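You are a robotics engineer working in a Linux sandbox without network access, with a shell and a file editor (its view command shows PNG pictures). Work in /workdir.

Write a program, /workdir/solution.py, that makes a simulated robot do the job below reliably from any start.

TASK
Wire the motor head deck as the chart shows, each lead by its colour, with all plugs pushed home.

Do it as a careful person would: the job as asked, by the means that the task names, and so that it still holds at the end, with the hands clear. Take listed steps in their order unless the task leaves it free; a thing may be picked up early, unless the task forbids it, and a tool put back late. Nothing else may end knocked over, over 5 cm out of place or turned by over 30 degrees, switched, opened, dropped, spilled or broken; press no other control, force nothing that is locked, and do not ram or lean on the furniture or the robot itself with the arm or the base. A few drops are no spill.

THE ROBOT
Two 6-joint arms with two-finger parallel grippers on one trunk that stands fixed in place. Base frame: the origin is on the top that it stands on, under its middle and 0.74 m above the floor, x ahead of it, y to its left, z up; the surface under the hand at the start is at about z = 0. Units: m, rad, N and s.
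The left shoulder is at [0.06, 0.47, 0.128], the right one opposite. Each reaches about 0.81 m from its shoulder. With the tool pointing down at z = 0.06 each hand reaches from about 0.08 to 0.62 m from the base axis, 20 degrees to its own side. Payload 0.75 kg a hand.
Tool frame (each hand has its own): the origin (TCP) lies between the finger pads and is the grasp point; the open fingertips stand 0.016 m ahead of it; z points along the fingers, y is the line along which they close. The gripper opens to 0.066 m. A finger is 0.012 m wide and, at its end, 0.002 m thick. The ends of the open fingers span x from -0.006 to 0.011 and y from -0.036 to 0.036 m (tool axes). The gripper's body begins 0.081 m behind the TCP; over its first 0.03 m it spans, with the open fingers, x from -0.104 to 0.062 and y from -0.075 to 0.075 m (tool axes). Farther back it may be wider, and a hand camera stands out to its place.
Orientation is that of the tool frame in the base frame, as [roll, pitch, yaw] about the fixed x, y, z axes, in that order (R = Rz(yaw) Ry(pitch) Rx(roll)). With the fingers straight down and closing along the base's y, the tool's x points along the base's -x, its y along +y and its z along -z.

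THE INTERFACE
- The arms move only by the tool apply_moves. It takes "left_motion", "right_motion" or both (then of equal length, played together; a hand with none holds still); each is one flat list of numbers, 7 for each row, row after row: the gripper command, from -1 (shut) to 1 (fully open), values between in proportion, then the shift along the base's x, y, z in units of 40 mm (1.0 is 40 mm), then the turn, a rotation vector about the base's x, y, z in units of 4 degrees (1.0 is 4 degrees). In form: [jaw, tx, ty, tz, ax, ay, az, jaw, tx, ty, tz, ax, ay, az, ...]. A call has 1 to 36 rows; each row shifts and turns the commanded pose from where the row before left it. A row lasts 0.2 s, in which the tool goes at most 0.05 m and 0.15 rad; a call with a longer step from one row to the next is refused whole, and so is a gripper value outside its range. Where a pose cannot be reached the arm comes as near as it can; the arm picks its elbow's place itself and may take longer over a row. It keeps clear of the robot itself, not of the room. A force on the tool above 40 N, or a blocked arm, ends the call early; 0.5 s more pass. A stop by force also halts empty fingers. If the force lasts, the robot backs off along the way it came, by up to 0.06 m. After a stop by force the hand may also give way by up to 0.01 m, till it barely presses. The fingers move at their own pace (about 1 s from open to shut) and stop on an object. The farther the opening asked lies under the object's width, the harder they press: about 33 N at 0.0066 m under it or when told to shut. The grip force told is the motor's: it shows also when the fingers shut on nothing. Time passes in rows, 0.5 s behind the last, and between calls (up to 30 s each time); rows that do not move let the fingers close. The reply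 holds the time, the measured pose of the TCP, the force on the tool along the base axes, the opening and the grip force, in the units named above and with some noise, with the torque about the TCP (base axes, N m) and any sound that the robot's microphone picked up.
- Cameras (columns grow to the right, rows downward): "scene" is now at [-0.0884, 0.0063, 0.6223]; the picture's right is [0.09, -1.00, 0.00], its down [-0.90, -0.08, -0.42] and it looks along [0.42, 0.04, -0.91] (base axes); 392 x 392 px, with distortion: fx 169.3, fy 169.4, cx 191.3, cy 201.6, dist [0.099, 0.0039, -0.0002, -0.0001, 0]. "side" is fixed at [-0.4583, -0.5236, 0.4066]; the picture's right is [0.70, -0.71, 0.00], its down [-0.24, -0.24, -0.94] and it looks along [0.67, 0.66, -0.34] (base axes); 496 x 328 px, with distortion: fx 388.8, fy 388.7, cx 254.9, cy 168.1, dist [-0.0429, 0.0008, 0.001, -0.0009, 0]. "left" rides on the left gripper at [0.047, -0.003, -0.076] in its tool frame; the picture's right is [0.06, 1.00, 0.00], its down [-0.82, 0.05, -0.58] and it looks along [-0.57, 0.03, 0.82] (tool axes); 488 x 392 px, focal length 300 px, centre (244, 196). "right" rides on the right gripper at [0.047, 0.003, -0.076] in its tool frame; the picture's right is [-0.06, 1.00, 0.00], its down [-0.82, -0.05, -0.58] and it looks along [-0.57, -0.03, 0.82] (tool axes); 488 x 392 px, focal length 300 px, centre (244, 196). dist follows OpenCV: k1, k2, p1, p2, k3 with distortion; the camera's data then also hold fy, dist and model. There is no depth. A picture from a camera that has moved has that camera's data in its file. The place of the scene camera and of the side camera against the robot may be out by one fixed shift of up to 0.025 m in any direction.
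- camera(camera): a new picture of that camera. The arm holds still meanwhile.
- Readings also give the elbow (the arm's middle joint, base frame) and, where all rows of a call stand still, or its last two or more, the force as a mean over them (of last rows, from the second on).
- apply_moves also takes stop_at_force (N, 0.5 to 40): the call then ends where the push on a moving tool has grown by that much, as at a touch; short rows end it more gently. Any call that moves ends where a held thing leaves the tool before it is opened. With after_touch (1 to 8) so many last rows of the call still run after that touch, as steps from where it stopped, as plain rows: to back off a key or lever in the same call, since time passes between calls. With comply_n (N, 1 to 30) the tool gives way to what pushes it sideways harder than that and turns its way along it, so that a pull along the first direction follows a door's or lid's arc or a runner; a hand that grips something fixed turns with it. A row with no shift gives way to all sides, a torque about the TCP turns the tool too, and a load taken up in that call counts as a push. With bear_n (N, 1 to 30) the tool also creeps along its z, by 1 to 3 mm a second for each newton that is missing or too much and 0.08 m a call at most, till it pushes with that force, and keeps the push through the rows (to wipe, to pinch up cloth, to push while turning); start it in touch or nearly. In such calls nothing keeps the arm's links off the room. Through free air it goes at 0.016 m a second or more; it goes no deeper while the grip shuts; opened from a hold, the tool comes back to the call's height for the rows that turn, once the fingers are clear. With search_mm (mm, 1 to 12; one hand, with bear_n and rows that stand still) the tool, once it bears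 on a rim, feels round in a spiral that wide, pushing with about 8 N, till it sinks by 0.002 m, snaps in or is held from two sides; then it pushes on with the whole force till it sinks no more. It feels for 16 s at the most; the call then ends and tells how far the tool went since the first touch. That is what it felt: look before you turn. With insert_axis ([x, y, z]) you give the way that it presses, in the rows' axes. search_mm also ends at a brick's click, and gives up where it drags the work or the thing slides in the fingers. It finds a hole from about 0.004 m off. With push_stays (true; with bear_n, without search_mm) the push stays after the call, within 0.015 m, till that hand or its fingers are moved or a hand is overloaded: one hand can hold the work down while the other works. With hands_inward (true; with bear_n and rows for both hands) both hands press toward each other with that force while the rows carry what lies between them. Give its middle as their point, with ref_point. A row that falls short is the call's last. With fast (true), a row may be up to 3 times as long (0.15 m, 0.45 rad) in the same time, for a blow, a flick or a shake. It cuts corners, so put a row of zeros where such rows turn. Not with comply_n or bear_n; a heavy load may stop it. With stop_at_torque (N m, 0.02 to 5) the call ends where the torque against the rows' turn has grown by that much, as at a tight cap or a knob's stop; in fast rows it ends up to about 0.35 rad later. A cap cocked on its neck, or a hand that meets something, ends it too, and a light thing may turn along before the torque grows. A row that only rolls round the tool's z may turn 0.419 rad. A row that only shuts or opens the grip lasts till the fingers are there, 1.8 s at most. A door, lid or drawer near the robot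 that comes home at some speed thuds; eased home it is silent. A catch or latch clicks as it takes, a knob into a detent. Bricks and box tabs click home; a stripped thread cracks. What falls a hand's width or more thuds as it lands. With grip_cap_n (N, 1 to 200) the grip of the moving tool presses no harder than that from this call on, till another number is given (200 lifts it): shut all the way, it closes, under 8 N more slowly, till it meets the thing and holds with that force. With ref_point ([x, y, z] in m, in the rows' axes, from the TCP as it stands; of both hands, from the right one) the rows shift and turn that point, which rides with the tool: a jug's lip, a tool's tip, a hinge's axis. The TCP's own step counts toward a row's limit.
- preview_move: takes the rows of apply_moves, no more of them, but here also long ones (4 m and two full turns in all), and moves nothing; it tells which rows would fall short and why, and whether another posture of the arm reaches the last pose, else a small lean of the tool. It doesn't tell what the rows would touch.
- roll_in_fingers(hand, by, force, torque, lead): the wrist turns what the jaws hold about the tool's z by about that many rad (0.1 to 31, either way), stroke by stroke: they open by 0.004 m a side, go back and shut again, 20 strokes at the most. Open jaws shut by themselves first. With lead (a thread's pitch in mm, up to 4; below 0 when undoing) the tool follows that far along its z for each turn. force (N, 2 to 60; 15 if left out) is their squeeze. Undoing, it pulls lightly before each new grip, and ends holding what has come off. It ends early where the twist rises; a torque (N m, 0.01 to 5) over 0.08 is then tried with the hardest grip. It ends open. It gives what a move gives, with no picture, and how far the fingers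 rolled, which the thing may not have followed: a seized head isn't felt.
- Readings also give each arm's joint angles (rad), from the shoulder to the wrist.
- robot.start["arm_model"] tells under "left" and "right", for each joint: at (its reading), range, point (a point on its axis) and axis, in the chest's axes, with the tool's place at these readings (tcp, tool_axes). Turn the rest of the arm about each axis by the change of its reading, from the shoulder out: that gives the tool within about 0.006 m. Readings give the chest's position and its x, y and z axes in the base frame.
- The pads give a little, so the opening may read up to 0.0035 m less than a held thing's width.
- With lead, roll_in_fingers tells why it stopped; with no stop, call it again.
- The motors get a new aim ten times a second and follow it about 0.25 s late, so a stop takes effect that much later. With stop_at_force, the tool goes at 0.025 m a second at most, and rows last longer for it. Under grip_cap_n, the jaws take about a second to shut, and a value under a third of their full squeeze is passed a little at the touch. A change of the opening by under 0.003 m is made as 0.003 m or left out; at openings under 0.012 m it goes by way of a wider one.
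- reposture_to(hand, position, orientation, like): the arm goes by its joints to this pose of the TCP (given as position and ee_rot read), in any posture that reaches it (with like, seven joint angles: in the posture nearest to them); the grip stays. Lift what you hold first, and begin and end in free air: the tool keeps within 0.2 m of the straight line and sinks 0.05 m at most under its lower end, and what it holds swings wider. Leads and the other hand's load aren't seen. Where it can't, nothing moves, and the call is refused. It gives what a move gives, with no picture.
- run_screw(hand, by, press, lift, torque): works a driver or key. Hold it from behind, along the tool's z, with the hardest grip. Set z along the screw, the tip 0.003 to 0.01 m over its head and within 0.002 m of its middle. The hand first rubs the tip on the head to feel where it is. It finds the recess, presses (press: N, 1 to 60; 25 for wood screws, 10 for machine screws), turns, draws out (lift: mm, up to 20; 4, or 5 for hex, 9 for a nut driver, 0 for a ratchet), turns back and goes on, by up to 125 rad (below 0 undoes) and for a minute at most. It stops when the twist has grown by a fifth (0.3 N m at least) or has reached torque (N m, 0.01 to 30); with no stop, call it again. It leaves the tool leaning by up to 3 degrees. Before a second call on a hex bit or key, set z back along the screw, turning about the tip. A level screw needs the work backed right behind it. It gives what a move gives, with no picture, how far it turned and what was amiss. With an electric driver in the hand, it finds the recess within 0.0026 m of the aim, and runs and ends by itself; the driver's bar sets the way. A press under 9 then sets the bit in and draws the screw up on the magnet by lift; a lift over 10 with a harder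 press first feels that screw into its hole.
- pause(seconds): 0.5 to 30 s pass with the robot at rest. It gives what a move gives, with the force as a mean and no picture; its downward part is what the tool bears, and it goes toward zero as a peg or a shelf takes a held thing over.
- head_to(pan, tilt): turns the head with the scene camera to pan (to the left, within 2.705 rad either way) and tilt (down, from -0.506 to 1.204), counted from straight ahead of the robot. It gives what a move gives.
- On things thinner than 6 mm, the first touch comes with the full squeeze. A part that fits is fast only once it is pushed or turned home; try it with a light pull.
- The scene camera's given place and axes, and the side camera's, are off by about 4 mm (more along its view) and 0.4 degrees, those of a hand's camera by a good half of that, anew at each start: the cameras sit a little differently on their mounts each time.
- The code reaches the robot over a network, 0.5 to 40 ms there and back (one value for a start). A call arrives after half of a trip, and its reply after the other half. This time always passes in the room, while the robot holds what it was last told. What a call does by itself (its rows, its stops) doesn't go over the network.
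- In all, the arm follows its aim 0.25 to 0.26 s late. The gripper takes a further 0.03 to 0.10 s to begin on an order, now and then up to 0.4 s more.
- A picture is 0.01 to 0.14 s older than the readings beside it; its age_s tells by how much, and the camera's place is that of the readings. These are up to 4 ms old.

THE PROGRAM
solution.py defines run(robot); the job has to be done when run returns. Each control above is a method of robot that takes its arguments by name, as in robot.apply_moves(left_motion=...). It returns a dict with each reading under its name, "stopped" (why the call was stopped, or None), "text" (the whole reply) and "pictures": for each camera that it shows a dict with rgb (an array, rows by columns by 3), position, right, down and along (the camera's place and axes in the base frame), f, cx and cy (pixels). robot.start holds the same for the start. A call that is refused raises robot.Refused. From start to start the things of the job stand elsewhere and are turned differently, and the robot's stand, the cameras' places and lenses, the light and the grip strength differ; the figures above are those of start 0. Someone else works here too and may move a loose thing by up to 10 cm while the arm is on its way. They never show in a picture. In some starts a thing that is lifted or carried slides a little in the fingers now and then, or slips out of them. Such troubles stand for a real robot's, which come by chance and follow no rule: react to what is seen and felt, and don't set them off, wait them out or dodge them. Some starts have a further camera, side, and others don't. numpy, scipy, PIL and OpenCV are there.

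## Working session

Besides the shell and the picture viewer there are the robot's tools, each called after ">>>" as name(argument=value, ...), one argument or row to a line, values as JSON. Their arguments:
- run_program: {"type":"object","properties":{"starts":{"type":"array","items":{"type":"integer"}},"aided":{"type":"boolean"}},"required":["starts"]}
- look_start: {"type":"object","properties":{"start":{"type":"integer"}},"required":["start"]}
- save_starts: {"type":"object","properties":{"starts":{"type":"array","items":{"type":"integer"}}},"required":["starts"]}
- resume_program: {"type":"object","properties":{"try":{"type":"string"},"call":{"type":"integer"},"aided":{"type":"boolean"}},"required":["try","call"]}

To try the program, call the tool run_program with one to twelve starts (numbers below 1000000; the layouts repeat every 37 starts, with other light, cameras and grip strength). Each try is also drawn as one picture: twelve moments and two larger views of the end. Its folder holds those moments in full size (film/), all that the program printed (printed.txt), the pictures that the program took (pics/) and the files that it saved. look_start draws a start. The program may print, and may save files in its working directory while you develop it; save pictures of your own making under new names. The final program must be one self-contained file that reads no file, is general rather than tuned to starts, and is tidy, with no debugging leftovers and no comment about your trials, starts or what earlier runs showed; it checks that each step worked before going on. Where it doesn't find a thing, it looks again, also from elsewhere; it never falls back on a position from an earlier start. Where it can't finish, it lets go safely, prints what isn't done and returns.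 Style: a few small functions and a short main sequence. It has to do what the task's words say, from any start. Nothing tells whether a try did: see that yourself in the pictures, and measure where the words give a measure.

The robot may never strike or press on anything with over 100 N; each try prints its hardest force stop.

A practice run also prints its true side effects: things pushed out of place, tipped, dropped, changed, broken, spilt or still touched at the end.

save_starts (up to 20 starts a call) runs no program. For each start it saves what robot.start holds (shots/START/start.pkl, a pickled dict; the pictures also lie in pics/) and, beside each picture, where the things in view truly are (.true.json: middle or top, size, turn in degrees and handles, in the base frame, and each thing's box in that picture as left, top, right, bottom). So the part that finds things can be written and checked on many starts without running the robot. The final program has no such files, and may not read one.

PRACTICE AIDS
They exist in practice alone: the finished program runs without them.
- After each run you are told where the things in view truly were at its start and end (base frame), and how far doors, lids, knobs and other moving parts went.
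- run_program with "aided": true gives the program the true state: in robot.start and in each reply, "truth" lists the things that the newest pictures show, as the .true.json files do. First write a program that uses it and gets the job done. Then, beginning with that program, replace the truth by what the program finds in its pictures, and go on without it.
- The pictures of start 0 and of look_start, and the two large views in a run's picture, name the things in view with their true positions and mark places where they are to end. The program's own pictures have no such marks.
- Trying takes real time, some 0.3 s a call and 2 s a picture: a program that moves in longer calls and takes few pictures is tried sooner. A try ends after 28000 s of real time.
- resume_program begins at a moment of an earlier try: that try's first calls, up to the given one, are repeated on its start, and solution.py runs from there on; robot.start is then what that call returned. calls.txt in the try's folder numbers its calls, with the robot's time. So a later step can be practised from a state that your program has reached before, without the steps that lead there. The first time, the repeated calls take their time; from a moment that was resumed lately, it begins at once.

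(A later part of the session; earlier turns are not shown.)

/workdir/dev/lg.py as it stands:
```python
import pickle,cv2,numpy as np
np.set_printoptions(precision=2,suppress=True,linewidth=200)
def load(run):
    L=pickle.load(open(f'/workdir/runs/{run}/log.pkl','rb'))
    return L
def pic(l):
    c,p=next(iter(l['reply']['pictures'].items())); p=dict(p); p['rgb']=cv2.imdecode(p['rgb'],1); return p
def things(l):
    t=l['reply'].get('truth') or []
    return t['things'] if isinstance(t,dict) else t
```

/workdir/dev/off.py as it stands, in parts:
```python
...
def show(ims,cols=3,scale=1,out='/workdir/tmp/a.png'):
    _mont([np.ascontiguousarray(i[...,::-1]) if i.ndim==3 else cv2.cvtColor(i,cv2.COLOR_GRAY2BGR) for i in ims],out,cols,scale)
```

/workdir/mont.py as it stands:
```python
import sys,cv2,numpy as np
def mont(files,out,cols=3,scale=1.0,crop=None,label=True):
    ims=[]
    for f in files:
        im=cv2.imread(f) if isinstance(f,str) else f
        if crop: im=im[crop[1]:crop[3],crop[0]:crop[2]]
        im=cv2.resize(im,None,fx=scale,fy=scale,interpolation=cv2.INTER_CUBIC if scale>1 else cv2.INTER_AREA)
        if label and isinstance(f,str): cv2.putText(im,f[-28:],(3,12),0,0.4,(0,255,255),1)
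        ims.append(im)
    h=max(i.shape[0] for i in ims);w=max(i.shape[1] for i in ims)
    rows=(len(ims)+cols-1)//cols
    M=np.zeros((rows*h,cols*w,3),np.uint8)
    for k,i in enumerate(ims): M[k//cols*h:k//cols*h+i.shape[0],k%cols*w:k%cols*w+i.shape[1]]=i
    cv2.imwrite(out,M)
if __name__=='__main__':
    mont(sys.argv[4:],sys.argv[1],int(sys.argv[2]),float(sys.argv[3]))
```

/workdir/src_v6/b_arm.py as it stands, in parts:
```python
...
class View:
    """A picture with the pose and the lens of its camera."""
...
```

```bash
cd /workdir; cat src/g_plug.py src/h_job.py
```

```text
# ---------------------------------------------------------------- carrying a plug to its socket

def gap(points, *line):
    """The least distance, seen from above, between the points and a line with corners."""
    along = np.concatenate([np.linspace(a, b, 40) for a, b in zip(line, line[1:])])
    return min((np.linalg.norm((along - point)[:, :2], axis=1).min() for point in points), default=1)


def choose_pose(arm, deck, socket, held, anchor, tried):
    """The hand's pose at the socket that keeps the fingers off other plugs, and the cord, on its way to its anchor, off the sockets."""
    def merit(pose):
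        loop = place - 0.03 * level(heading_of(pose))
        again = sum(np.cos(heading_of(pose) - heading_of(other)) > 0.8 for other in tried)
        facing = level(heading_of(pose)) @ level(bearing(arm.shoulder - place))
        cord_room = min(gap(empty, place, loop, anchor), 0.015) + 2 * min(gap([place], loop, anchor), 0.026)
        return 10 * deck.finger_room(pose, socket) + cord_room + 0.004 * facing - 0.04 * again

    place, empty = deck.sockets[socket], [other for name, other in deck.sockets.items() if name not in {*deck.filled, socket}]
    return max(socket_poses(arm, deck, socket, held), key=merit)


def raised_pose(arm, place, height, like):
    """The hand high over that place, tipped toward its shoulder, with its wrist rolled as in the other pose."""
    for lower, lean in itertools.product((0, 0.03, 0.06), (30, 45, 60)):
        pose = hand_pose(bearing(arm.shoulder - place), -lean * DEG, np.r_[place[:2], height - lower], PAD)
        if arm.reaches(pose):
            return arm.tool(np.r_[arm.joints(pose)[:5], arm.joints(like)[5]])
    raise Trouble("the lead cannot be lifted high enough")


def lay_out(arm, deck, lead, pose, spot):
    """Lifts the lead till it hangs free, and lays its other plug down at the spot, pin outward, on the way to the pose."""
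    outward, start = unit((spot - pose[:3, 3]) * [1, 1, 0]), arm.tool()[:3, 3]
    spot = spot + 0.04 * level(heading_of(pose))
    if deck.covers(start):
        arm.move(raised_pose(arm, start, lead.length + 0.11, pose), step=0.02)
    arm.move(raised_pose(arm, spot + 0.025 * outward, lead.length + 0.08, pose), step=0.025)
    arm.play(rest=5)
    keep_scene(arm, "hang")
    check_grip(arm)
    arm.move(raised_pose(arm, spot + 0.025 * outward, lead.length + 0.025, pose), raised_pose(arm, spot - 0.04 * outward, lead.length - 0.03, pose),
             shifted(pose, 0.06 * Z + 0.015 * outward), step=0.02)


def carry_over(arm, deck, socket, held, pose, anchor):
    """Carries a lead's second plug past the first, which stays behind the fingers, and on till the cord trails it; then back over its socket."""
    def over(start, direction, *distances):
        stops = (shifted(pose, np.r_[(start + far * direction)[:2], 0.11] - place) for far in distances)
        return [stop for stop in stops if deck.suits(arm, stop)][:1]

    place, here, ahead = deck.sockets[socket], carry(arm.tool(), held[:3, 3]), level(heading_of(pose))
    onward = level(bearing(place - anchor))
    beyond = over(place, unit(onward + 0.3 * ahead), 0.075, 0.06, 0.045, 0.03)
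    note("beyond", [round(np.linalg.norm((stop - pose)[:2, 3]) / MM) for stop in beyond])
    arm.move(shifted(arm.tool(), (0.1 - here[2]) * Z), *over(here, ahead, 0), *over(anchor, ahead, 0.07, 0.05, 0.03), *beyond, *beyond, shifted(pose, 0.06 * Z))


# ---------------------------------------------------------------- plugging in and out

def depth(arm, deck, socket, tip):
    return deck.sockets[socket][2] - carry(arm.tool(), tip)[2]


def sweep(arm, pose, *heights):
    """Lowers the plug over the socket to each height in turn, and leads it round there to push cords out from under it."""
    circle = [0 * X, *(0.013 * level(angle) for angle in np.linspace(0, 2.4 * np.pi, 13) + heading_of(pose)), 0 * X]
    arm.move(*(shifted(pose, height * Z + aside) for height in heights for aside in circle))


def probe(arm, deck, socket, tip, pose):
    """Sets the pin down at the pose and leans on it lightly; tells whether it sinks in."""
    for height in (0.009, 0.006, 0.003):
        arm.move(shifted(pose, height * Z))
    arm.press([shifted(pose, -MM * Z)], 0 * Z, tip)
    axes = turn(heading_of(pose) * Z)
    text = [(carry(arm.tool(), tip) - carry(pose, tip)) @ axes / MM]
    for push in (7, 7, 8, 10, 12):
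        before = depth(arm, deck, socket, tip)
        arm.press([arm.tool()], -push * Z, tip)
        text += [(carry(arm.tool(), tip) - carry(pose, tip)) @ axes / MM, arm.force @ axes]
        if depth(arm, deck, socket, tip) > 0.005 or depth(arm, deck, socket, tip) < before + MM and arm.force[2] > 7.5:
            break
    note("probe", "YES" if depth(arm, deck, socket, tip) > 0.004 else "NO ", *text, true_plug(arm, arm.colour))
    return depth(arm, deck, socket, tip) > 0.004


def feel_for_socket(arm, deck, socket, held, pose):
    """Looks for the hole and probes there till the pin goes in; tells whether it did."""
    tip, place = held[:3, 3], deck.sockets[socket]
    sweep(arm, pose, 0.045, 0.034, 0.024)
    arm.move(shifted(pose, 0.014 * Z))
    view = arm.look()
    keep(view=view.pose, tool=view.tool, mount=view.mount, tag="over", colour=arm.colour, socket=socket, held=held)
    check_grip(arm)
    clear, hole = see_hole(view, place)
    note("over", socket, round(float(clear), 2), (hole - place)[:2] / MM, true_plug(arm, arm.colour))
    aim = (hole if clear > 0.6 else place) - place
    sweep(arm, shifted(pose, aim), 0.014, 0.004)
    return any(probe(arm, deck, socket, tip, shifted(pose, aim + turn(heading_of(pose) * Z)[:, :2] @ aside * MM))
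               for aside in ((0, 0), (0, 0), (-1.5, 0), (1.5, 0), (0, 1.3), (0, -1.3), (-3, 0), (3, 0), (0, 0)))


def push_home(arm, deck, socket, tip):
    """Pushes straight down, harder and harder, till the plug has snapped in and is seated; tells whether it did."""
    home, push = shifted(arm.tool(), (depth(arm, deck, socket, tip) - PIN) * Z), -8 * Z
    for _ in range(9):
        enough = 20 if "snap" in arm.heard else 35
        if not arm.press([home], push, tip):
            break
        note("push", push, (carry(arm.tool(), tip) - deck.sockets[socket]) / MM, arm.force)
        if arm.force[2] > enough or depth(arm, deck, socket, tip) > PIN + 0.006:
            break
        push = push + 0.5 * arm.force * [1, 1, 0] - min(7, 37 - arm.force[2]) * Z
    arm.press([arm.tool()], -2 * Z, tip)
    return "snap" in arm.heard


def clear_of(pose):
    """The way of the open fingers from a standing plug."""
    return shifted(pose, 0.025 * Z - 0.02 * pose[:3, 2]), shifted(pose, 0.06 * Z - 0.04 * pose[:3, 2])


def let_go(arm):
    arm.grip(0.02)
    arm.move(*clear_of(arm.tool()))


def pull_out(arm, deck, socket, tip):
    """Pulls the held plug straight up, harder and harder, till it is free."""
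    start = arm.tool()
    for pull in range(4, 36, 7):
        if depth(arm, deck, socket, tip) > 0.005:
            arm.press([shifted(start, 0.004 * Z)], pull * Z, tip)
    arm.press([shifted(start, 0.035 * Z)], 0 * Z, tip, step=0.02)
    arm.retrim()


def grip_standing(arm, deck, socket):
    """Grips the plug that stands in the socket; gives the place of its tip in the hand."""
    held, before = held_pose(best_slant(arm, deck, socket)), deck.filled[socket]
    pose = shifted(max(socket_poses(arm, deck, socket, held), key=lambda pose: 500 * deck.finger_room(pose, socket) + pose[:2, 0] @ before[:2, 0]), -PIN * Z)
    near, far = clear_of(pose)
    arm.opening = 0.021
    travel(arm, deck, far, 0.17)
    arm.settle(near, PAD)
    arm.press([pose], 0 * Z, PAD, step=0.01)
    arm.grip(0, 3)
    note("unplug", (arm.tool() - pose)[:3, 3] / MM, arm.width / MM)
    if not 0.0085 < arm.width < 0.013:
        let_go(arm)
        raise Trouble(f"the plug in {socket} could not be gripped")
    return carry(np.linalg.inv(arm.tool()), deck.sockets[socket] - PIN * Z) * [1, 0, 1]


def unplug(arm, deck, socket):
    """Takes a plug out of its socket again; one that will not come is pushed back home."""
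    arm.heard = ""
    for _ in range(3):
        pull_out(arm, deck, socket, grip_standing(arm, deck, socket))
        if "pop" in arm.heard:
            note("pulled", true_plug(arm, arm.colour))
            del deck.filled[socket]
            return
        let_go(arm)
    push_home(arm, deck, socket, grip_standing(arm, deck, socket))
    let_go(arm)
    raise Trouble(f"the plug did not come out of {socket}")


def plug_in(arm, deck, lead, socket, held, lane):
    """Brings the held plug into the socket and lets go of it once it is home."""
    first, tried = [deck.sockets[name] for name in lead.sockets if name in deck.filled], []
    for attempt in range(4):
        check_grip(arm)
        if attempt:
            held = measure_held(arm, deck, lane.angles[0])
        held = stand_up(arm, deck, socket, held, lane.angles)
        pose = choose_pose(arm, deck, socket, held, first[0] if first else lane.spot, tried)
        note("route", round(np.degrees(heading_of(pose) - bearing(arm.shoulder - deck.sockets[socket]) + np.pi) % 360 - 180))
        if first:
            carry_over(arm, deck, socket, held, pose, first[0])
        else:
            lay_out(arm, deck, lead, pose, lane.spot)
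        lead.place, arm.heard = lane.spot, ""
        home = feel_for_socket(arm, deck, socket, held, pose) and push_home(arm, deck, socket, held[:3, 3])
        keep_view(arm, "home" if home else "failed", colour=arm.colour, socket=socket, held=held)
        note("HOME" if home else "FAILED", true_plug(arm, arm.colour))
        if home:
            deck.filled[socket] = pose
            return let_go(arm)
        pull_out(arm, deck, socket, held[:3, 3])
        tried.append(pose)
    raise Trouble(f"the plug did not go into {socket}")


def lay_down(arm, deck, spot):
    """Puts what the hand may hold on the bench at the spot, and lifts the hand."""
    if arm.opening == 0 and arm.width > 0.001:
        outward = unit(spot - deck.middle)
        pose = hand_pose(bearing(outward), 15 * DEG, spot - 0.02 * outward + 0.04 * Z)
        travel(arm, deck, pose, 0.14 if deck.covers(arm.tool()[:3, 3]) else 0.08)
    arm.grip(0.025)
    rise(arm, 0.15)


# ---------------------------------------------------------------- the job

def connect(arms, deck, lead):
    """Puts one more plug of this lead into a socket, or brings the lead to where that can be done."""
    arm = arms[int(lead.place[1] < deck.middle[1])]
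    arm.colour = lead.colour  # dev
    near, far = sorted(lead.sockets, key=lambda name: (name not in deck.filled, np.linalg.norm(deck.sockets[name] - deck.rim(100 * DEG * arm.side))))
    begun = near in deck.filled
    make_way(arms, arm)
    lane = Lane(arm, deck, lead, near)
    places = [lead.place, *sorted(search_places(deck, arm), key=lambda place: np.linalg.norm(place - lead.place))[:2 if begun else 6]]
    note("=====", lead.colour, far if begun else near, "misses", lead.misses)

    def benches():
        return itertools.chain([lane.bench], (survey(arm, deck, place) for place in places))

    plug = find_loose(arm, deck, lead, benches(), BenchView.plugs) if lead.misses % 3 < 2 else None
    try:
        if plug is not None:
            lead.place = carry(plug, -0.03 * X)
            plug_in(arm, deck, lead, far if begun else near, take(arm, deck, lead, plug), lane)
        elif begun:
            unplug(arm, deck, near)
            plug_in(arm, deck, lead, near, measure_held(arm, deck, lane.angles[0]), lane)
        elif (cord := find_loose(arm, deck, lead, benches(), BenchView.cords)) is not None:
            shift_lead(arm, deck, lead, cord, lane.spot)
        else:
            find_leads(arms, deck, [lead])
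            raise Trouble("it was not where it had been")
        lead.misses = 0
    finally:
        lay_down(arm, deck, lane.spot)


def unfinished(deck, leads):
    return [lead for lead in leads if not set(lead.sockets) <= set(deck.filled)]


def wire(arms, deck, lead):
    """Works on one lead till both its plugs are home, a few tries at most."""
    for _ in range(7):
        try:
            if unfinished(deck, [lead]):
                connect(arms, deck, lead)
        except Trouble as trouble:
            note("TROUBLE", trouble)
            print(f"The {lead.colour} lead needs another try: {trouble}.")
            lead.misses += 1


def check_sockets(arms, deck):
    """Looks at the deck from four places; a socket whose hole shows twice has lost its plug."""
    holes = []
    for arm, back in itertools.product(arms, (0.06, 0.01)):
        make_way(arms, arm)
        arm.opening = OPEN
        travel(arm, deck, looking_pose(arm, deck.middle + [-back, 0.03 * arm.side, 0.28], deck.middle + [-0.03, 0, 0.04], np.pi), 0.2)
        view = arm.look()
        keep(view=view.pose, tool=view.tool, tag="final")
        note("check", np.array([see_hole(view, place)[0] for place in deck.sockets.values()]))
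        holes += [name for name, place in deck.sockets.items() if see_hole(view, place)[0] > 0.82]
    deck.filled = {name: pose for name, pose in deck.filled.items() if holes.count(name) < 2}


def wire_deck(arms, deck, leads):
    """Wires the leads, those that lie in the way beside the deck first, and comes back to any that is left."""
    for _ in range(3):
        find_leads(arms, deck, unfinished(deck, leads))
        found = [lead for lead in unfinished(deck, leads) if lead.place is not None]
        note({l.colour: (deck.local(l.place)[:2] / MM).round().tolist() for l in found})
        for lead in sorted(found, key=lambda lead: np.linalg.norm((abs(deck.local(lead.place)) - DISC_RADIUS * Y) * [0.5, 1, 0])):
            wire(arms, deck, lead)
        check_sockets(arms, deck)
        if not unfinished(deck, leads):
            return
    raise Trouble("no plug is home in " + ", ".join(name for name in SOCKETS if name not in deck.filled))


def run(robot):
    arms = [Arm(robot, "left", 1), Arm(robot, "right", -1)]
    try:
        make_way(arms)
        deck = Deck(calibrate(arms, find_deck(robot)))
        keep(deck=deck.pose, errors=[a.errors for a in arms])
        leads = [Lead(colour, sockets, deck) for colour, sockets in read_chart(arms, deck).items()]
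        wire_deck(arms, deck, leads)
        last_look(arms, deck)  # dev
        print("Done: every plug has snapped home as the chart shows.")
    except (Trouble, robot.Refused) as trouble:
        print(f"Not done: {trouble}.")
    with contextlib.suppress(Trouble, robot.Refused):
        make_way(arms)
```

```bash
cd /workdir; cat src/e_t_chart.py; cat dev/log.py; cat dev/f8.py; cat build.sh; ls runs/037_start23 runs/037_start23/film; cat runs/037_start23/printed.txt | head -50
```

```text
# ---------------------------------------------------------------- reading the chart

DOTS = 0.85 * np.array(list(SOCKETS.values())) * [1, 1, 0]
INKS = {"brown": (0.42, 0.23, 0.16), "black": (0.15, 0.15, 0.15), "blue": (0.16, 0.28, 0.63),
        "green": (0.2, 0.62, 0.24), "red": (0.73, 0.17, 0.16), "white": (0.95, 0.95, 0.95)}


def find_diagram(view, deck, ink):
    """The pose of the chart's drawing of the deck, found by the dots on its sockets."""
    away = np.linalg.norm(flat_grid(0.11, 0.11, 2 * MM)[:, :, None] - DOTS, axis=3).min(2)
    dots = np.interp(away / MM, [3, 6, 9, 30, 31], [1, 0, -0.15, -0.1, 0]).astype("f4")
    found = []
    for behind, yaw in itertools.product(np.arange(0.15, 0.34, 0.01), np.arange(-24, 25, 3) * DEG):
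        pose = frame(turn(yaw * Z) @ turn(-CHART_LEAN * Y), deck.middle + [behind, 0, CHART_HEIGHT])
        scores = cv2.matchTemplate(sample(ink, view.project(carry(pose, flat_grid(0.15, 0.31, 2 * MM)))), dots, cv2.TM_CCORR)
        found.append((scores.max(), pose @ frame(origin=flat_grid(0.04, 0.2, 2 * MM).reshape(-1, 3)[scores.argmax()])))
    return max(found, key=lambda fit: fit[0])[1]


def see_chart(view, deck):
    """The pose of the chart's drawing, and for each colour the sockets that it marks with it."""
    rgb = cv2.GaussianBlur(view.rgb.astype("f4") + 1, (0, 0), 0.8)
    relative = rgb / cv2.morphologyEx(rgb, cv2.MORPH_CLOSE, np.ones((25, 25)))
    ink = cv2.morphologyEx(1 - relative.min(2), cv2.MORPH_OPEN, np.ones((5, 5))) * free_part(view)
    pose, wiring = find_diagram(view, deck, ink), {colour: [] for colour in INKS}
    pixels = view.project(carry(pose, DOTS))[None]
    for socket, dot, shown in zip(SOCKETS, sample(relative, pixels)[0], sample(free_part(view), pixels)[0]):
        colour = min(INKS, key=lambda colour: np.linalg.norm(dot - INKS[colour]))
        if shown and np.linalg.norm(dot - INKS[colour]) < 0.3:
            wiring[colour].append(socket)
    return pose, wiring


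def read_chart(arms, deck):
    """Notes where the chart stands; gives, for each colour, the two sockets that it joins."""
    for arm in arms:
        make_way(arms, arm)
        middle = deck.middle + [0.26, 0.05, CHART_HEIGHT]
        for aside in (0, 0, 0.02, -0.02):
            eye = np.array([deck.middle[0] - 0.03, middle[1] + aside, 0.32])
            arm.move(looking_pose(arm, eye, middle + [0, aside, -0.05], np.pi))
            view = arm.look()
            keep(view=view.pose, tool=view.tool, tag="chart")
            deck.chart, wiring = see_chart(view, deck)
            note("chart", wiring)
            if all(len(sockets) == 2 for sockets in wiring.values()):
                return wiring
            middle = deck.chart[:3, 3]
    raise Trouble("the chart could not be read")


# ---- development only
import pickle, traceback, time
np.set_printoptions(precision=2, suppress=True, linewidth=200)
LOG = []
CLOCK = [0]
NOTES = open("notes.txt", "w") if __name__ != "offline" else __import__("sys").stdout
def note(*a):
    print("%6.1f #%d" % (CLOCK[0], sum(1 for l in LOG if 'call' in l)), *a, file=NOTES, flush=True)
def keep(**k):
    LOG.append(k)
class Logged:
    def __init__(s, robot):
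        s.robot, s.start, s.Refused, s.truth = robot, robot.start, robot.Refused, robot.start.get("truth")
    def __getattr__(s, name):
        def call(**k):
            r = getattr(s.robot, name)(**k)
            CLOCK[0] = r.get("t", CLOCK[0])
            if "truth" in r: s.truth = r["truth"]
            q = {a: b for a, b in r.items() if a != "pictures"}
            q["pictures"] = {c: {a: (cv2.imencode(".png", b)[1] if a == "rgb" else b) for a, b in p.items()} for c, p in (r.get("pictures") or {}).items()}
            LOG.append(dict(call=name, args=k, reply=q))
            if name == "apply_moves" and (r["stopped"] or "out of reach" in r["text"] or "heard" in r):
                note("   !", (r["stopped"] or "")[:110], [(a, b) for a, b in r.items() if "reach" in a or a == "heard"])
            return r
        return call
def logged(main):
    def run(robot):
        t = time.time()
        try:
            main(Logged(robot))
        except Exception:
            traceback.print_exc(file=__import__("sys").stdout)
        print("wall %.0f cpu %.0f" % (time.time() - t, time.process_time()))
        pickle.dump(LOG, open("log.pkl", "wb"))
    return run
def keep_view(arm, tag, **k):
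    v = arm.look(); keep(view=v.pose, tag=tag, tool=arm.tool(), **k); return v
def true_plug(arm, colour):
    P=[t for t in (arm.robot.truth or []) if t['name']==colour+' bullet plug']
    if not P: return None
    t=min(P,key=lambda t:np.linalg.norm(t['centre']-arm.tool()[:3,3]))
    return (np.array(t['centre'])/MM).round(), t.get('yaw'), t.get('tilt')
def true_held(arm, held):
    t=true_plug(arm, arm.colour)
    if t is None or t[1] is None: return None
    return "true slant %.0f dz %.1f"%(t[2]-np.arcsin(arm.tool()[2,0])/DEG, carry(arm.tool()@held,-0.0235*X)[2]/MM-t[0][2])
def keep_scene(arm, tag):
    if SCENES:
        arm.robot.camera(camera="side" if "side" in arm.robot.start["pictures"] else "scene"); keep(tag=tag, view=np.eye(4), colour=arm.colour)
SCENES = False
def last_look(arms, deck):
    arm = arms[1]; middle = deck.chart[:3, 3]
    arm.move(looking_pose(arm, np.array([deck.middle[0] - 0.03, middle[1], 0.32]), middle + [0, 0, -0.05], np.pi))
    view = arm.look(); keep(view=view.pose, tool=view.tool, tag="chart", end=True)
    print("chart moved", ((see_chart(view, deck)[0] - deck.chart)[:3, 3] / MM).round())
run=logged(run)
#!/bin/bash
# build.sh extra files...: core modules + extras -> solution.py
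cd /workdir; cat src/[a-y]_*.py "$@" > solution.py; python3 -m py_compile solution.py
runs/037_start23:
calls.txt
film
film.png
log.pkl
notes.txt
pics
printed.txt
solution.py

runs/037_start23/film:
00_0s.png
01_45s.png
02_101s.png
03_215s.png
04_342s.png
05_530s.png
06_726s.png
07_896s.png
08_1102s.png
09_1506s.png
10_1852s.png
11_2270s.png
The blue lead needs another try: it was not where it had been.
The blue lead needs another try: it was not where it had been.
The blue lead needs another try: it was not where it had been.
The blue lead needs another try: it was not where it had been.
The blue lead needs another try: it was not where it had been.
The blue lead needs another try: it was not where it had been.
The blue lead needs another try: it was not where it had been.
The blue lead needs another try: it was not where it had been.
The blue lead needs another try: it was not where it had been.
The blue lead needs another try: it was not where it had been.
The blue lead needs another try: it was not where it had been.
The blue lead needs another try: it was not where it had been.
The blue lead needs another try: it was not where it had been.
The blue lead needs another try: it was not where it had been.
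The blue lead needs another try: it was not where it had been.
The blue lead needs another try: it was not where it had been.
The blue lead needs another try: it was not where it had been.
The blue lead needs another try: it was not where it had been.
The blue lead needs another try: it was not where it had been.
The blue lead needs another try: it was not where it had been.
The blue lead needs another try: it was not where it had been.
Not done: no plug is home in MAINS N, BOARD N.
wall 3233 cpu 361
```

```bash
cd /workdir; cut -c1-260 runs/037_start23/notes.txt | head -120
```

```text
   8.3 #6 calib left 159 [  5.1  -18.63   2.58]
  10.4 #8 calib left 145 [1.08 1.67 0.44]
  12.6 #10 calib left 153 [-0.79 -1.16 -1.73]
  14.5 #12 calib left 128 [-0.42  0.37 -1.66]
  19.1 #14 calib left 159 [-0.13  1.27 -0.34]
  21.5 #16 calib left 128 [-0.22  1.53 -1.06]
  24.3 #18 calib left 134 [ 0.09  0.04 -0.59]
  26.2 #20 calib left 153 [ 0.64  1.12 -1.04]
  33.5 #23 calib right 151 [-8.19 -0.39  2.27]
  36.0 #25 calib right 131 [ 1.68 -4.4   0.19]
  38.4 #27 calib right 141 [ 0.86 -2.5  -0.46]
  40.6 #29 calib right 120 [-0.07  0.32 -1.05]
  45.3 #31 calib right 127 [-1.65 -2.51  0.16]
  47.9 #33 calib right 124 [-1.46 -0.79 -0.2 ]
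  50.9 #35 calib right 145 [-0.68  0.47 -0.17]
  53.0 #37 calib right 136 [-0.35 -0.19 -0.88]
  61.0 #40 chart {'brown': ['SWITCH IN'], 'black': ['SWITCH OUT', 'BOARD L'], 'blue': ['BOARD N'], 'green': ['MAINS E'], 'red': ['MOTOR A', 'BOARD A'], 'white': ['MOTOR B', 'BOARD B']}
  63.2 #42 chart {'brown': ['MAINS L', 'SWITCH IN'], 'black': ['SWITCH OUT', 'BOARD L'], 'blue': ['MAINS N', 'BOARD N'], 'green': ['MAINS E', 'MOTOR E'], 'red': ['MOTOR A', 'BOARD A'], 'white': ['MOTOR B', 'BOARD B']}
  87.7 #66 {'brown': [-88.0, 215.0], 'black': [-90.0, -153.0], 'blue': [-19.0, 256.0], 'green': [-148.0, 361.0], 'red': [-168.0, -219.0], 'white': [-80.0, -372.0]}
 100.6 #68 lane [-114. -128. -107.] [  19.87 -227.13]
 100.6 #68 ===== black BOARD L misses 0
 100.6 #68 survey black [(0.89, [-118.0, -158.0], -169, 0.0), (0.87, [-91.0, -187.0], -167, 0.37)]
 102.8 #72 black hover 0.93 [-0.1  -1.56] -167
 105.1 #75 down [-0.21 -1.44  0.79] lean 22
 106.5 #76 width 9.799999999999999
 116.5 #81 swing -114 [-0.29  0.9  -2.49] [-0.8  0.  -0.2]
 119.9 #86 held 5.5 slant 33 slid [-1.74  0.24 -0.08] true slant 31 dz -0.3
 119.9 #86 route -20
 140.5 #93 over BOARD L 0.94 [-0.6 -1. ] (array([308., -55.,  77.]), -50.0, 3)
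 151.7 #100 probe YES [-1.58 -0.98  1.33] [-2.94  0.05 -1.5 ] [-7.23 -1.68  4.9 ] [-2.65  0.07 -5.04] [-3.12 -0.01  6.1 ] (array([309., -55.,  57.]), -49.0, 2)
 152.4 #101 push [-0. -0. -8.] [ 1.81  1.05 -7.04] [-5.4 -8.7 21.3]
 153.2 #102    !  [('heard', 'snap')]
 153.2 #102 push [ -2.7   -4.35 -15.  ] [  1.71   0.58 -12.27] [ 0.5 -0.5 22.8]
 153.9 #103 push [ -2.45  -4.6  -22.  ] [  1.79   0.8  -12.1 ] [-3.  -3.9 34.1]
 154.7 #105 HOME (array([308., -55.,  50.]), -49.0, 2)
 161.7 #110 lane [-114. -128. -107.] [  19.87 -227.13]
 161.7 #110 ===== black SWITCH OUT misses 0
 161.7 #110 survey black [(0.88, [19.0, -207.0], -94, 0.0)]
 165.7 #114 black hover 0.91 [ 0. -0.] -90
 168.2 #117 down [0.15 0.33 1.29] lean 22
 169.5 #118 width 9.9
 181.6 #123 swing -114 [ 0.57  1.61 -1.96] [-0.5  0.4 -1.1]
 185.0 #128 held 5.6 slant 24 slid [-2.65  0.19  1.6 ] true slant 23 dz -0.4
 185.0 #128 route -10
 185.0 #128 beyond [75]
 204.6 #134 over SWITCH OUT 0.95 [-0.2 -1.4] (array([238., -17.,  83.]), -30.0, 2)
 216.2 #141 probe YES [-0.88 -0.78  0.49] [-1.26  0.29 -2.3 ] [-1.51 -0.79  6.1 ] [-1.7   0.29 -6.54] [-4.6  -0.89  4.3 ] (array([238., -18.,  63.]), -29.0, 2)
 216.9 #142 push [-0. -0. -8.] [  1.17   0.23 -13.27] [-0.6 -0.2 12.6]
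 217.7 #143    !  [('heard', 'snap')]
 217.7 #143 push [ -0.3  -0.1 -15. ] [  1.1    0.25 -15.07] [-1.1 -0.8 15.8]
 218.4 #144 push [ -0.85  -0.5  -22.  ] [  1.1    0.15 -15.11] [ 1.4  3.7 17.6]
 219.1 #145 push [ -0.15   1.35 -29.  ] [  1.15   0.09 -15.17] [ 3.4  6.3 28.4]
 220.1 #147 HOME (array([238., -18.,  54.]), -29.0, 2)
 228.6 #154 lane [107. 100.  93.] [-77.98 214.25]
 228.6 #154 ===== brown MAINS L misses 0
 228.6 #154 survey brown [(0.94, [-116.0, 225.0], 161, 0.0), (0.94, [-109.0, 186.0], 161, 0.0)]
 230.7 #158 brown hover 0.94 [-0.15  1.11] 161
 233.0 #161 down [-0.12  0.21  0.68] lean 30
 234.6 #162 width 9.799999999999999
 243.9 #167 swing 107 [-0.3   0.65 -2.33] [ 0.8 -0.9 -0.6]
 246.8 #172 held 4.9 slant 26 slid [-1.23  0.46 -1.34] true slant 25 dz -1.3
 248.2 #174 held 4.6 slant 26 slid [-1.77  0.48 -0.74] true slant 25 dz -0.4
 248.2 #174 route 60
 267.5 #181 over MAINS L 0.95 [-0.2  1.6] (array([297., 103.,  80.]), -87.0, 1)
 278.8 #188 probe YES [-0.05 -0.54 -1.37] [-0.61  0.66 -4.2 ] [-2.7   2.32  6.7 ] [-0.57  0.66 -6.59] [-2.23  1.6   7.2 ] (array([298., 104.,  58.]), -87.0, 1)
 279.6 #189 push [-0. -0. -8.] [  0.64   1.37 -10.43] [-2.1  1.8 18.2]
 280.3 #190    !  [('heard', 'snap')]
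 280.3 #190 push [ -1.05   0.9  -15.  ] [  0.74   1.32 -13.44] [-1.5  2.1 18.8]
 281.1 #191 push [ -1.8    1.95 -22.  ] [  0.72   1.39 -14.45] [ 0.9  0.2 27.8]
 281.8 #193 HOME (array([298., 104.,  50.]), -87.0, 1)
 287.4 #198 lane [ 93. 100.  86.] [ 19.87 227.13]
 287.4 #198 ===== brown SWITCH IN misses 0
 287.4 #198 survey brown [(0.87, [-76.0, 159.0], -109, 0.0)]
 291.4 #202 brown hover 0.87 [0.48 2.05] -109
 293.7 #205 down [-0.2   2.07  0.56] lean 30
 295.1 #206 width 12.200000000000001
 302.8 #211 swing 93 [ 0.79 -0.3  -2.59] [ 1.6  0.4 -2.8]
 306.2 #216 held 4.2 slant 23 slid [-2.36  0.48  0.06] true slant 22 dz -0.3
 307.5 #218 held 4.2 slant 22 slid [-3.28  0.34  1.16] true slant 22 dz 1.0
 308.9 #220 held 4.3 slant 22 slid [-3.28  0.34  1.16] true slant 22 dz -0.0
 308.9 #220 route 20
 308.9 #220 beyond [75]
 327.2 #225 over SWITCH IN 0.96 [-0.4  2.2] (array([239.,  14.,  83.]), 41.0, 0)
 337.5 #231 probe YES [-0.55 -0.23 -0.71] [-0.89  0.14 -5.14] [-2.46  1.74  4.8 ] (array([238.,  17.,  64.]), 40.0, 1)
 338.3 #232    !  [('heard', 'snap')]
 338.3 #232 push [-0. -0. -8.] [  0.35   1.41 -14.09] [-0.2 -0.4 11.5]
 339.0 #233 push [ -0.1  -0.2 -15. ] [  0.26   1.57 -14.82] [ 0.   2.2 20.3]
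 340.0 #235 HOME (array([238.,  17.,  54.]), 39.0, 1)
 347.6 #240 lane [107. 100.  93.] [-96.36 206.64]
 347.6 #240 ===== blue MAINS N misses 0
 347.6 #240 survey blue []
 349.1 #242 survey blue []
 350.6 #244 survey blue []
 352.6 #246 survey blue []
 354.6 #248 survey blue []
 357.4 #250 survey blue []
 360.1 #252 survey blue []
 363.3 #254 survey blue []
 363.3 #254 survey blue []
 366.0 #256 survey blue []
 367.5 #258 survey blue []
 369.7 #260 survey blue []
 371.9 #262 survey blue []
 374.9 #264 survey blue []
 377.7 #266 survey blue []
 381.0 #268 survey blue []
 411.0 #293 TROUBLE it was not where it had been
 412.7 #295 lane [107. 100.  93.] [-96.36 206.64]
 412.7 #295 ===== blue MAINS N misses 1
 412.7 #295 survey blue []
 414.2 #297 survey blue []
 415.6 #299 survey blue []
 417.6 #301 survey blue []
 419.6 #303 survey blue []
 422.5 #305 survey blue []
 425.1 #307 survey blue []
 428.4 #309 survey blue []
 428.4 #309 survey blue []
 431.0 #311 survey blue []
 432.6 #313 survey blue []
```

```bash
cd /workdir/dev; cat data.py off.py; cat t76.py; cat t67.py; ls ../runs/037_start23/pics | head -80 | tr '\n' ' '
```

```text
from off import *
def views(pattern,tags):
    for r in sorted(glob.glob('/workdir/runs/'+pattern)):
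        name=r.split('/')[-1]; L=load(name); deck=None
        for i,l in enumerate(L):
            if 'deck' in l: deck=l['deck']
            if l.get('tag') in tags:
                v=View(pic(L[i-1])); v.pose=l['view']; v.tool=l.get('tool'); v.deck=deck; v.run=name; v.info=l; v.things=things(L[i-1]); v.hand=L[i-1]['args']['camera']
                yield v
import glob,sys
sys.path.insert(0,'/workdir'); sys.path.insert(0,'/workdir/dev')
_g=globals(); _n=__name__; __name__='offline'
for f in sorted(glob.glob('/workdir/src/[a-y]_*.py'))+['/workdir/dev/log.py']:
    exec(compile(open(f).read(),f,'exec'),_g)
__name__=_n
from lg import *
from mont import mont as _mont
def show(ims,cols=3,scale=1,out='/workdir/tmp/a.png'):
    _mont([np.ascontiguousarray(i[...,::-1]) if i.ndim==3 else cv2.cvtColor(i,cv2.COLOR_GRAY2BGR) for i in ims],out,cols,scale)
# montage of 'over' pictures with the anchor's angle; args: pattern, 1|2 (first or second plugs)
from data import *
items=[]
for r in sorted(glob.glob('/workdir/runs/'+sys.argv[1])):
    name=r.split('/')[-1]; filled={}
    for v in views(name,['over','home']):
        s,col=v.info['socket'],v.info['colour']; deck=Deck(v.deck); place=deck.sockets[s]
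        if v.info['tag']=='home': filled[s]=col; continue
        other=[k for k,c in filled.items() if c==col and k!=s]
        if bool(other)!=(sys.argv[2]=='2'): continue
        anchor=deck.sockets[other[0]] if other else deck.rim(100*DEG*(1 if v.hand=='left' else -1),0.1)
        rel=np.degrees(bearing(anchor-place)-heading_of(v.tool)+np.pi)%360-180
        im=(255*(v.rgb/255.)**0.7).astype('u1')[20:310,164:324].copy()
        cv2.putText(im,'%s %s %.0f'%(name[9:],s[:2]+s.split()[1],rel),(2,284),0,0.55,(255,0,255),2); items.append((s,rel,im))
show([im for _,_,im in sorted(items,key=lambda t:t[:2])],12,1)
from off import *
L=load(sys.argv[1]); calls=[l for l in L if 'call' in l]
for n in range(int(sys.argv[2]),int(sys.argv[3])+1):
    l=calls[n-1]; r=l['reply']; a={k:v for k,v in l['args'].items() if 'motion' not in k}
    for h in('left','right'):
        if h+'_motion' in l['args'] and l['call']=='apply_moves':
            m=np.array(l['args'][h+'_motion']).reshape(-1,7)
            print(n,h,len(m),'jaw %.2f'%m[0,0],'shift',m[:,1:4].sum(0)*40,'pos',np.array(r[h+'_position'])*1000,'rot',np.array(r[h+'_ee_rot']),'F',r[h+'_ft_force'],'T',r[h+'_torque'],'q',np.delete(r[h+'_joint angles'],2),a)
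            if r['stopped']: print('    ',r['stopped'][:400])
    if l['call']!='apply_moves': print(n,l['call'],a, r.get('text','')[:200] if l['call']=='preview_move' else '')
000_left.json 000_left.png 000_right.json 000_right.png 000_scene.json 000_scene.png 000_side.json 000_side.png 005_scene.json 005_scene.png 007_left.json 007_left.png 009_left.json 009_left.png 012_left.json 012_left.png 014_left.json 014_left.png 017_left.json 017_left.png 019_left.json 019_left.png 022_left.json 022_left.png 024_left.json 024_left.png 028_right.json 028_right.png 030_right.json 030_right.png 033_right.json 033_right.png 035_right.json 035_right.png 038_right.json 038_right.png 040_right.json 040_right.png 043_right.json 043_right.png 045_right.json 045_right.png 049_left.json 049_left.png 052_left.json 052_left.png 054_left.json 054_left.png 057_left.json 057_left.png 059_left.json 059_left.png 061_left.json 061_left.png 064_left.json 064_left.png 066_left.json 066_left.png 068_right.json 068_right.png 071_right.json 071_right.png 073_right.json 073_right.png 075_right.json 075_right.png 078_right.json 078_right.png 080_right.json 080_right.png 083_right.json 083_right.png 087_right.json 087_right.png 1007_right.json 1007_right.png 1009_right.json 1009_right.png 1015_right.json 1015_right.png 
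```

```bash
cd /workdir/dev; cat > t80.py <<'E'
# all camera pictures between two calls, with call numbers
from off import *
L=load(sys.argv[1]); calls=[l for l in L if 'call' in l]; ims=[]
for n in range(int(sys.argv[2]),int(sys.argv[3])+1):
    l=calls[n-1]
    if l['call']=='camera':
        im=View(pic(l)).rgb.copy(); im=(255*(im/255.)**0.75).astype('u1')
        cv2.putText(im,'#%d %s'%(n,l['args']['camera']),(4,384),0,0.7,(255,0,255),2); ims.append(im)
        print(n,[(t['name'][:5],(np.array(t['centre'])*1000).round().astype(int).tolist()) for t in things(l) if len(sys.argv)>4 and t['name'].startswith(sys.argv[4])])
show(ims,4,1)
E
python3 t80.py 037_start23 148 242 blue
```

```text
154 [('blue ', [377, 255, 2]), ('blue ', [281, 306, 6]), ('blue ', [288, 268, 6])]
158 [('blue ', [377, 255, 2]), ('blue ', [281, 306, 6]), ('blue ', [288, 268, 6])]
170 [('blue ', [364, 243, 3]), ('blue ', [281, 306, 6]), ('blue ', [277, 275, 6])]
172 [('blue ', [363, 243, 4]), ('blue ', [281, 306, 6]), ('blue ', [276, 275, 7])]
174 [('blue ', [364, 245, 2]), ('blue ', [281, 306, 6]), ('blue ', [278, 280, 6])]
181 [('blue ', [302, 223, 13]), ('blue ', [281, 306, 6]), ('blue ', [281, 267, 7])]
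193 [('blue ', [302, 223, 12]), ('blue ', [281, 306, 6]), ('blue ', [283, 267, 7])]
198 [('blue ', [302, 223, 12]), ('blue ', [281, 306, 6]), ('blue ', [283, 267, 7])]
202 [('blue ', [302, 223, 12]), ('blue ', [281, 306, 6]), ('blue ', [283, 267, 7])]
214 [('blue ', [348, 238, 45]), ('blue ', [281, 309, 6]), ('blue ', [322, 254, 14])]
216 [('blue ', [339, 249, 48]), ('blue ', [281, 311, 7]), ('blue ', [322, 257, 15])]
218 [('blue ', [358, 267, 47]), ('blue ', [281, 312, 7]), ('blue ', [328, 263, 12])]
220 [('blue ', [325, 237, 47]), ('blue ', [281, 312, 7]), ('blue ', [314, 256, 17])]
225 [('blue ', [221, -8, 66]), ('blue ', [241, 61, 20]), ('blue ', [206, -13, 31])]
235 [('blue ', [222, -7, 51]), ('blue ', [242, 61, 20]), ('blue ', [199, -5, 24])]
240 [('blue ', [222, -7, 50]), ('blue ', [242, 61, 20]), ('blue ', [199, -5, 24])]
242 [('blue ', [222, -7, 50]), ('blue ', [242, 61, 20]), ('blue ', [199, -5, 24])]
```

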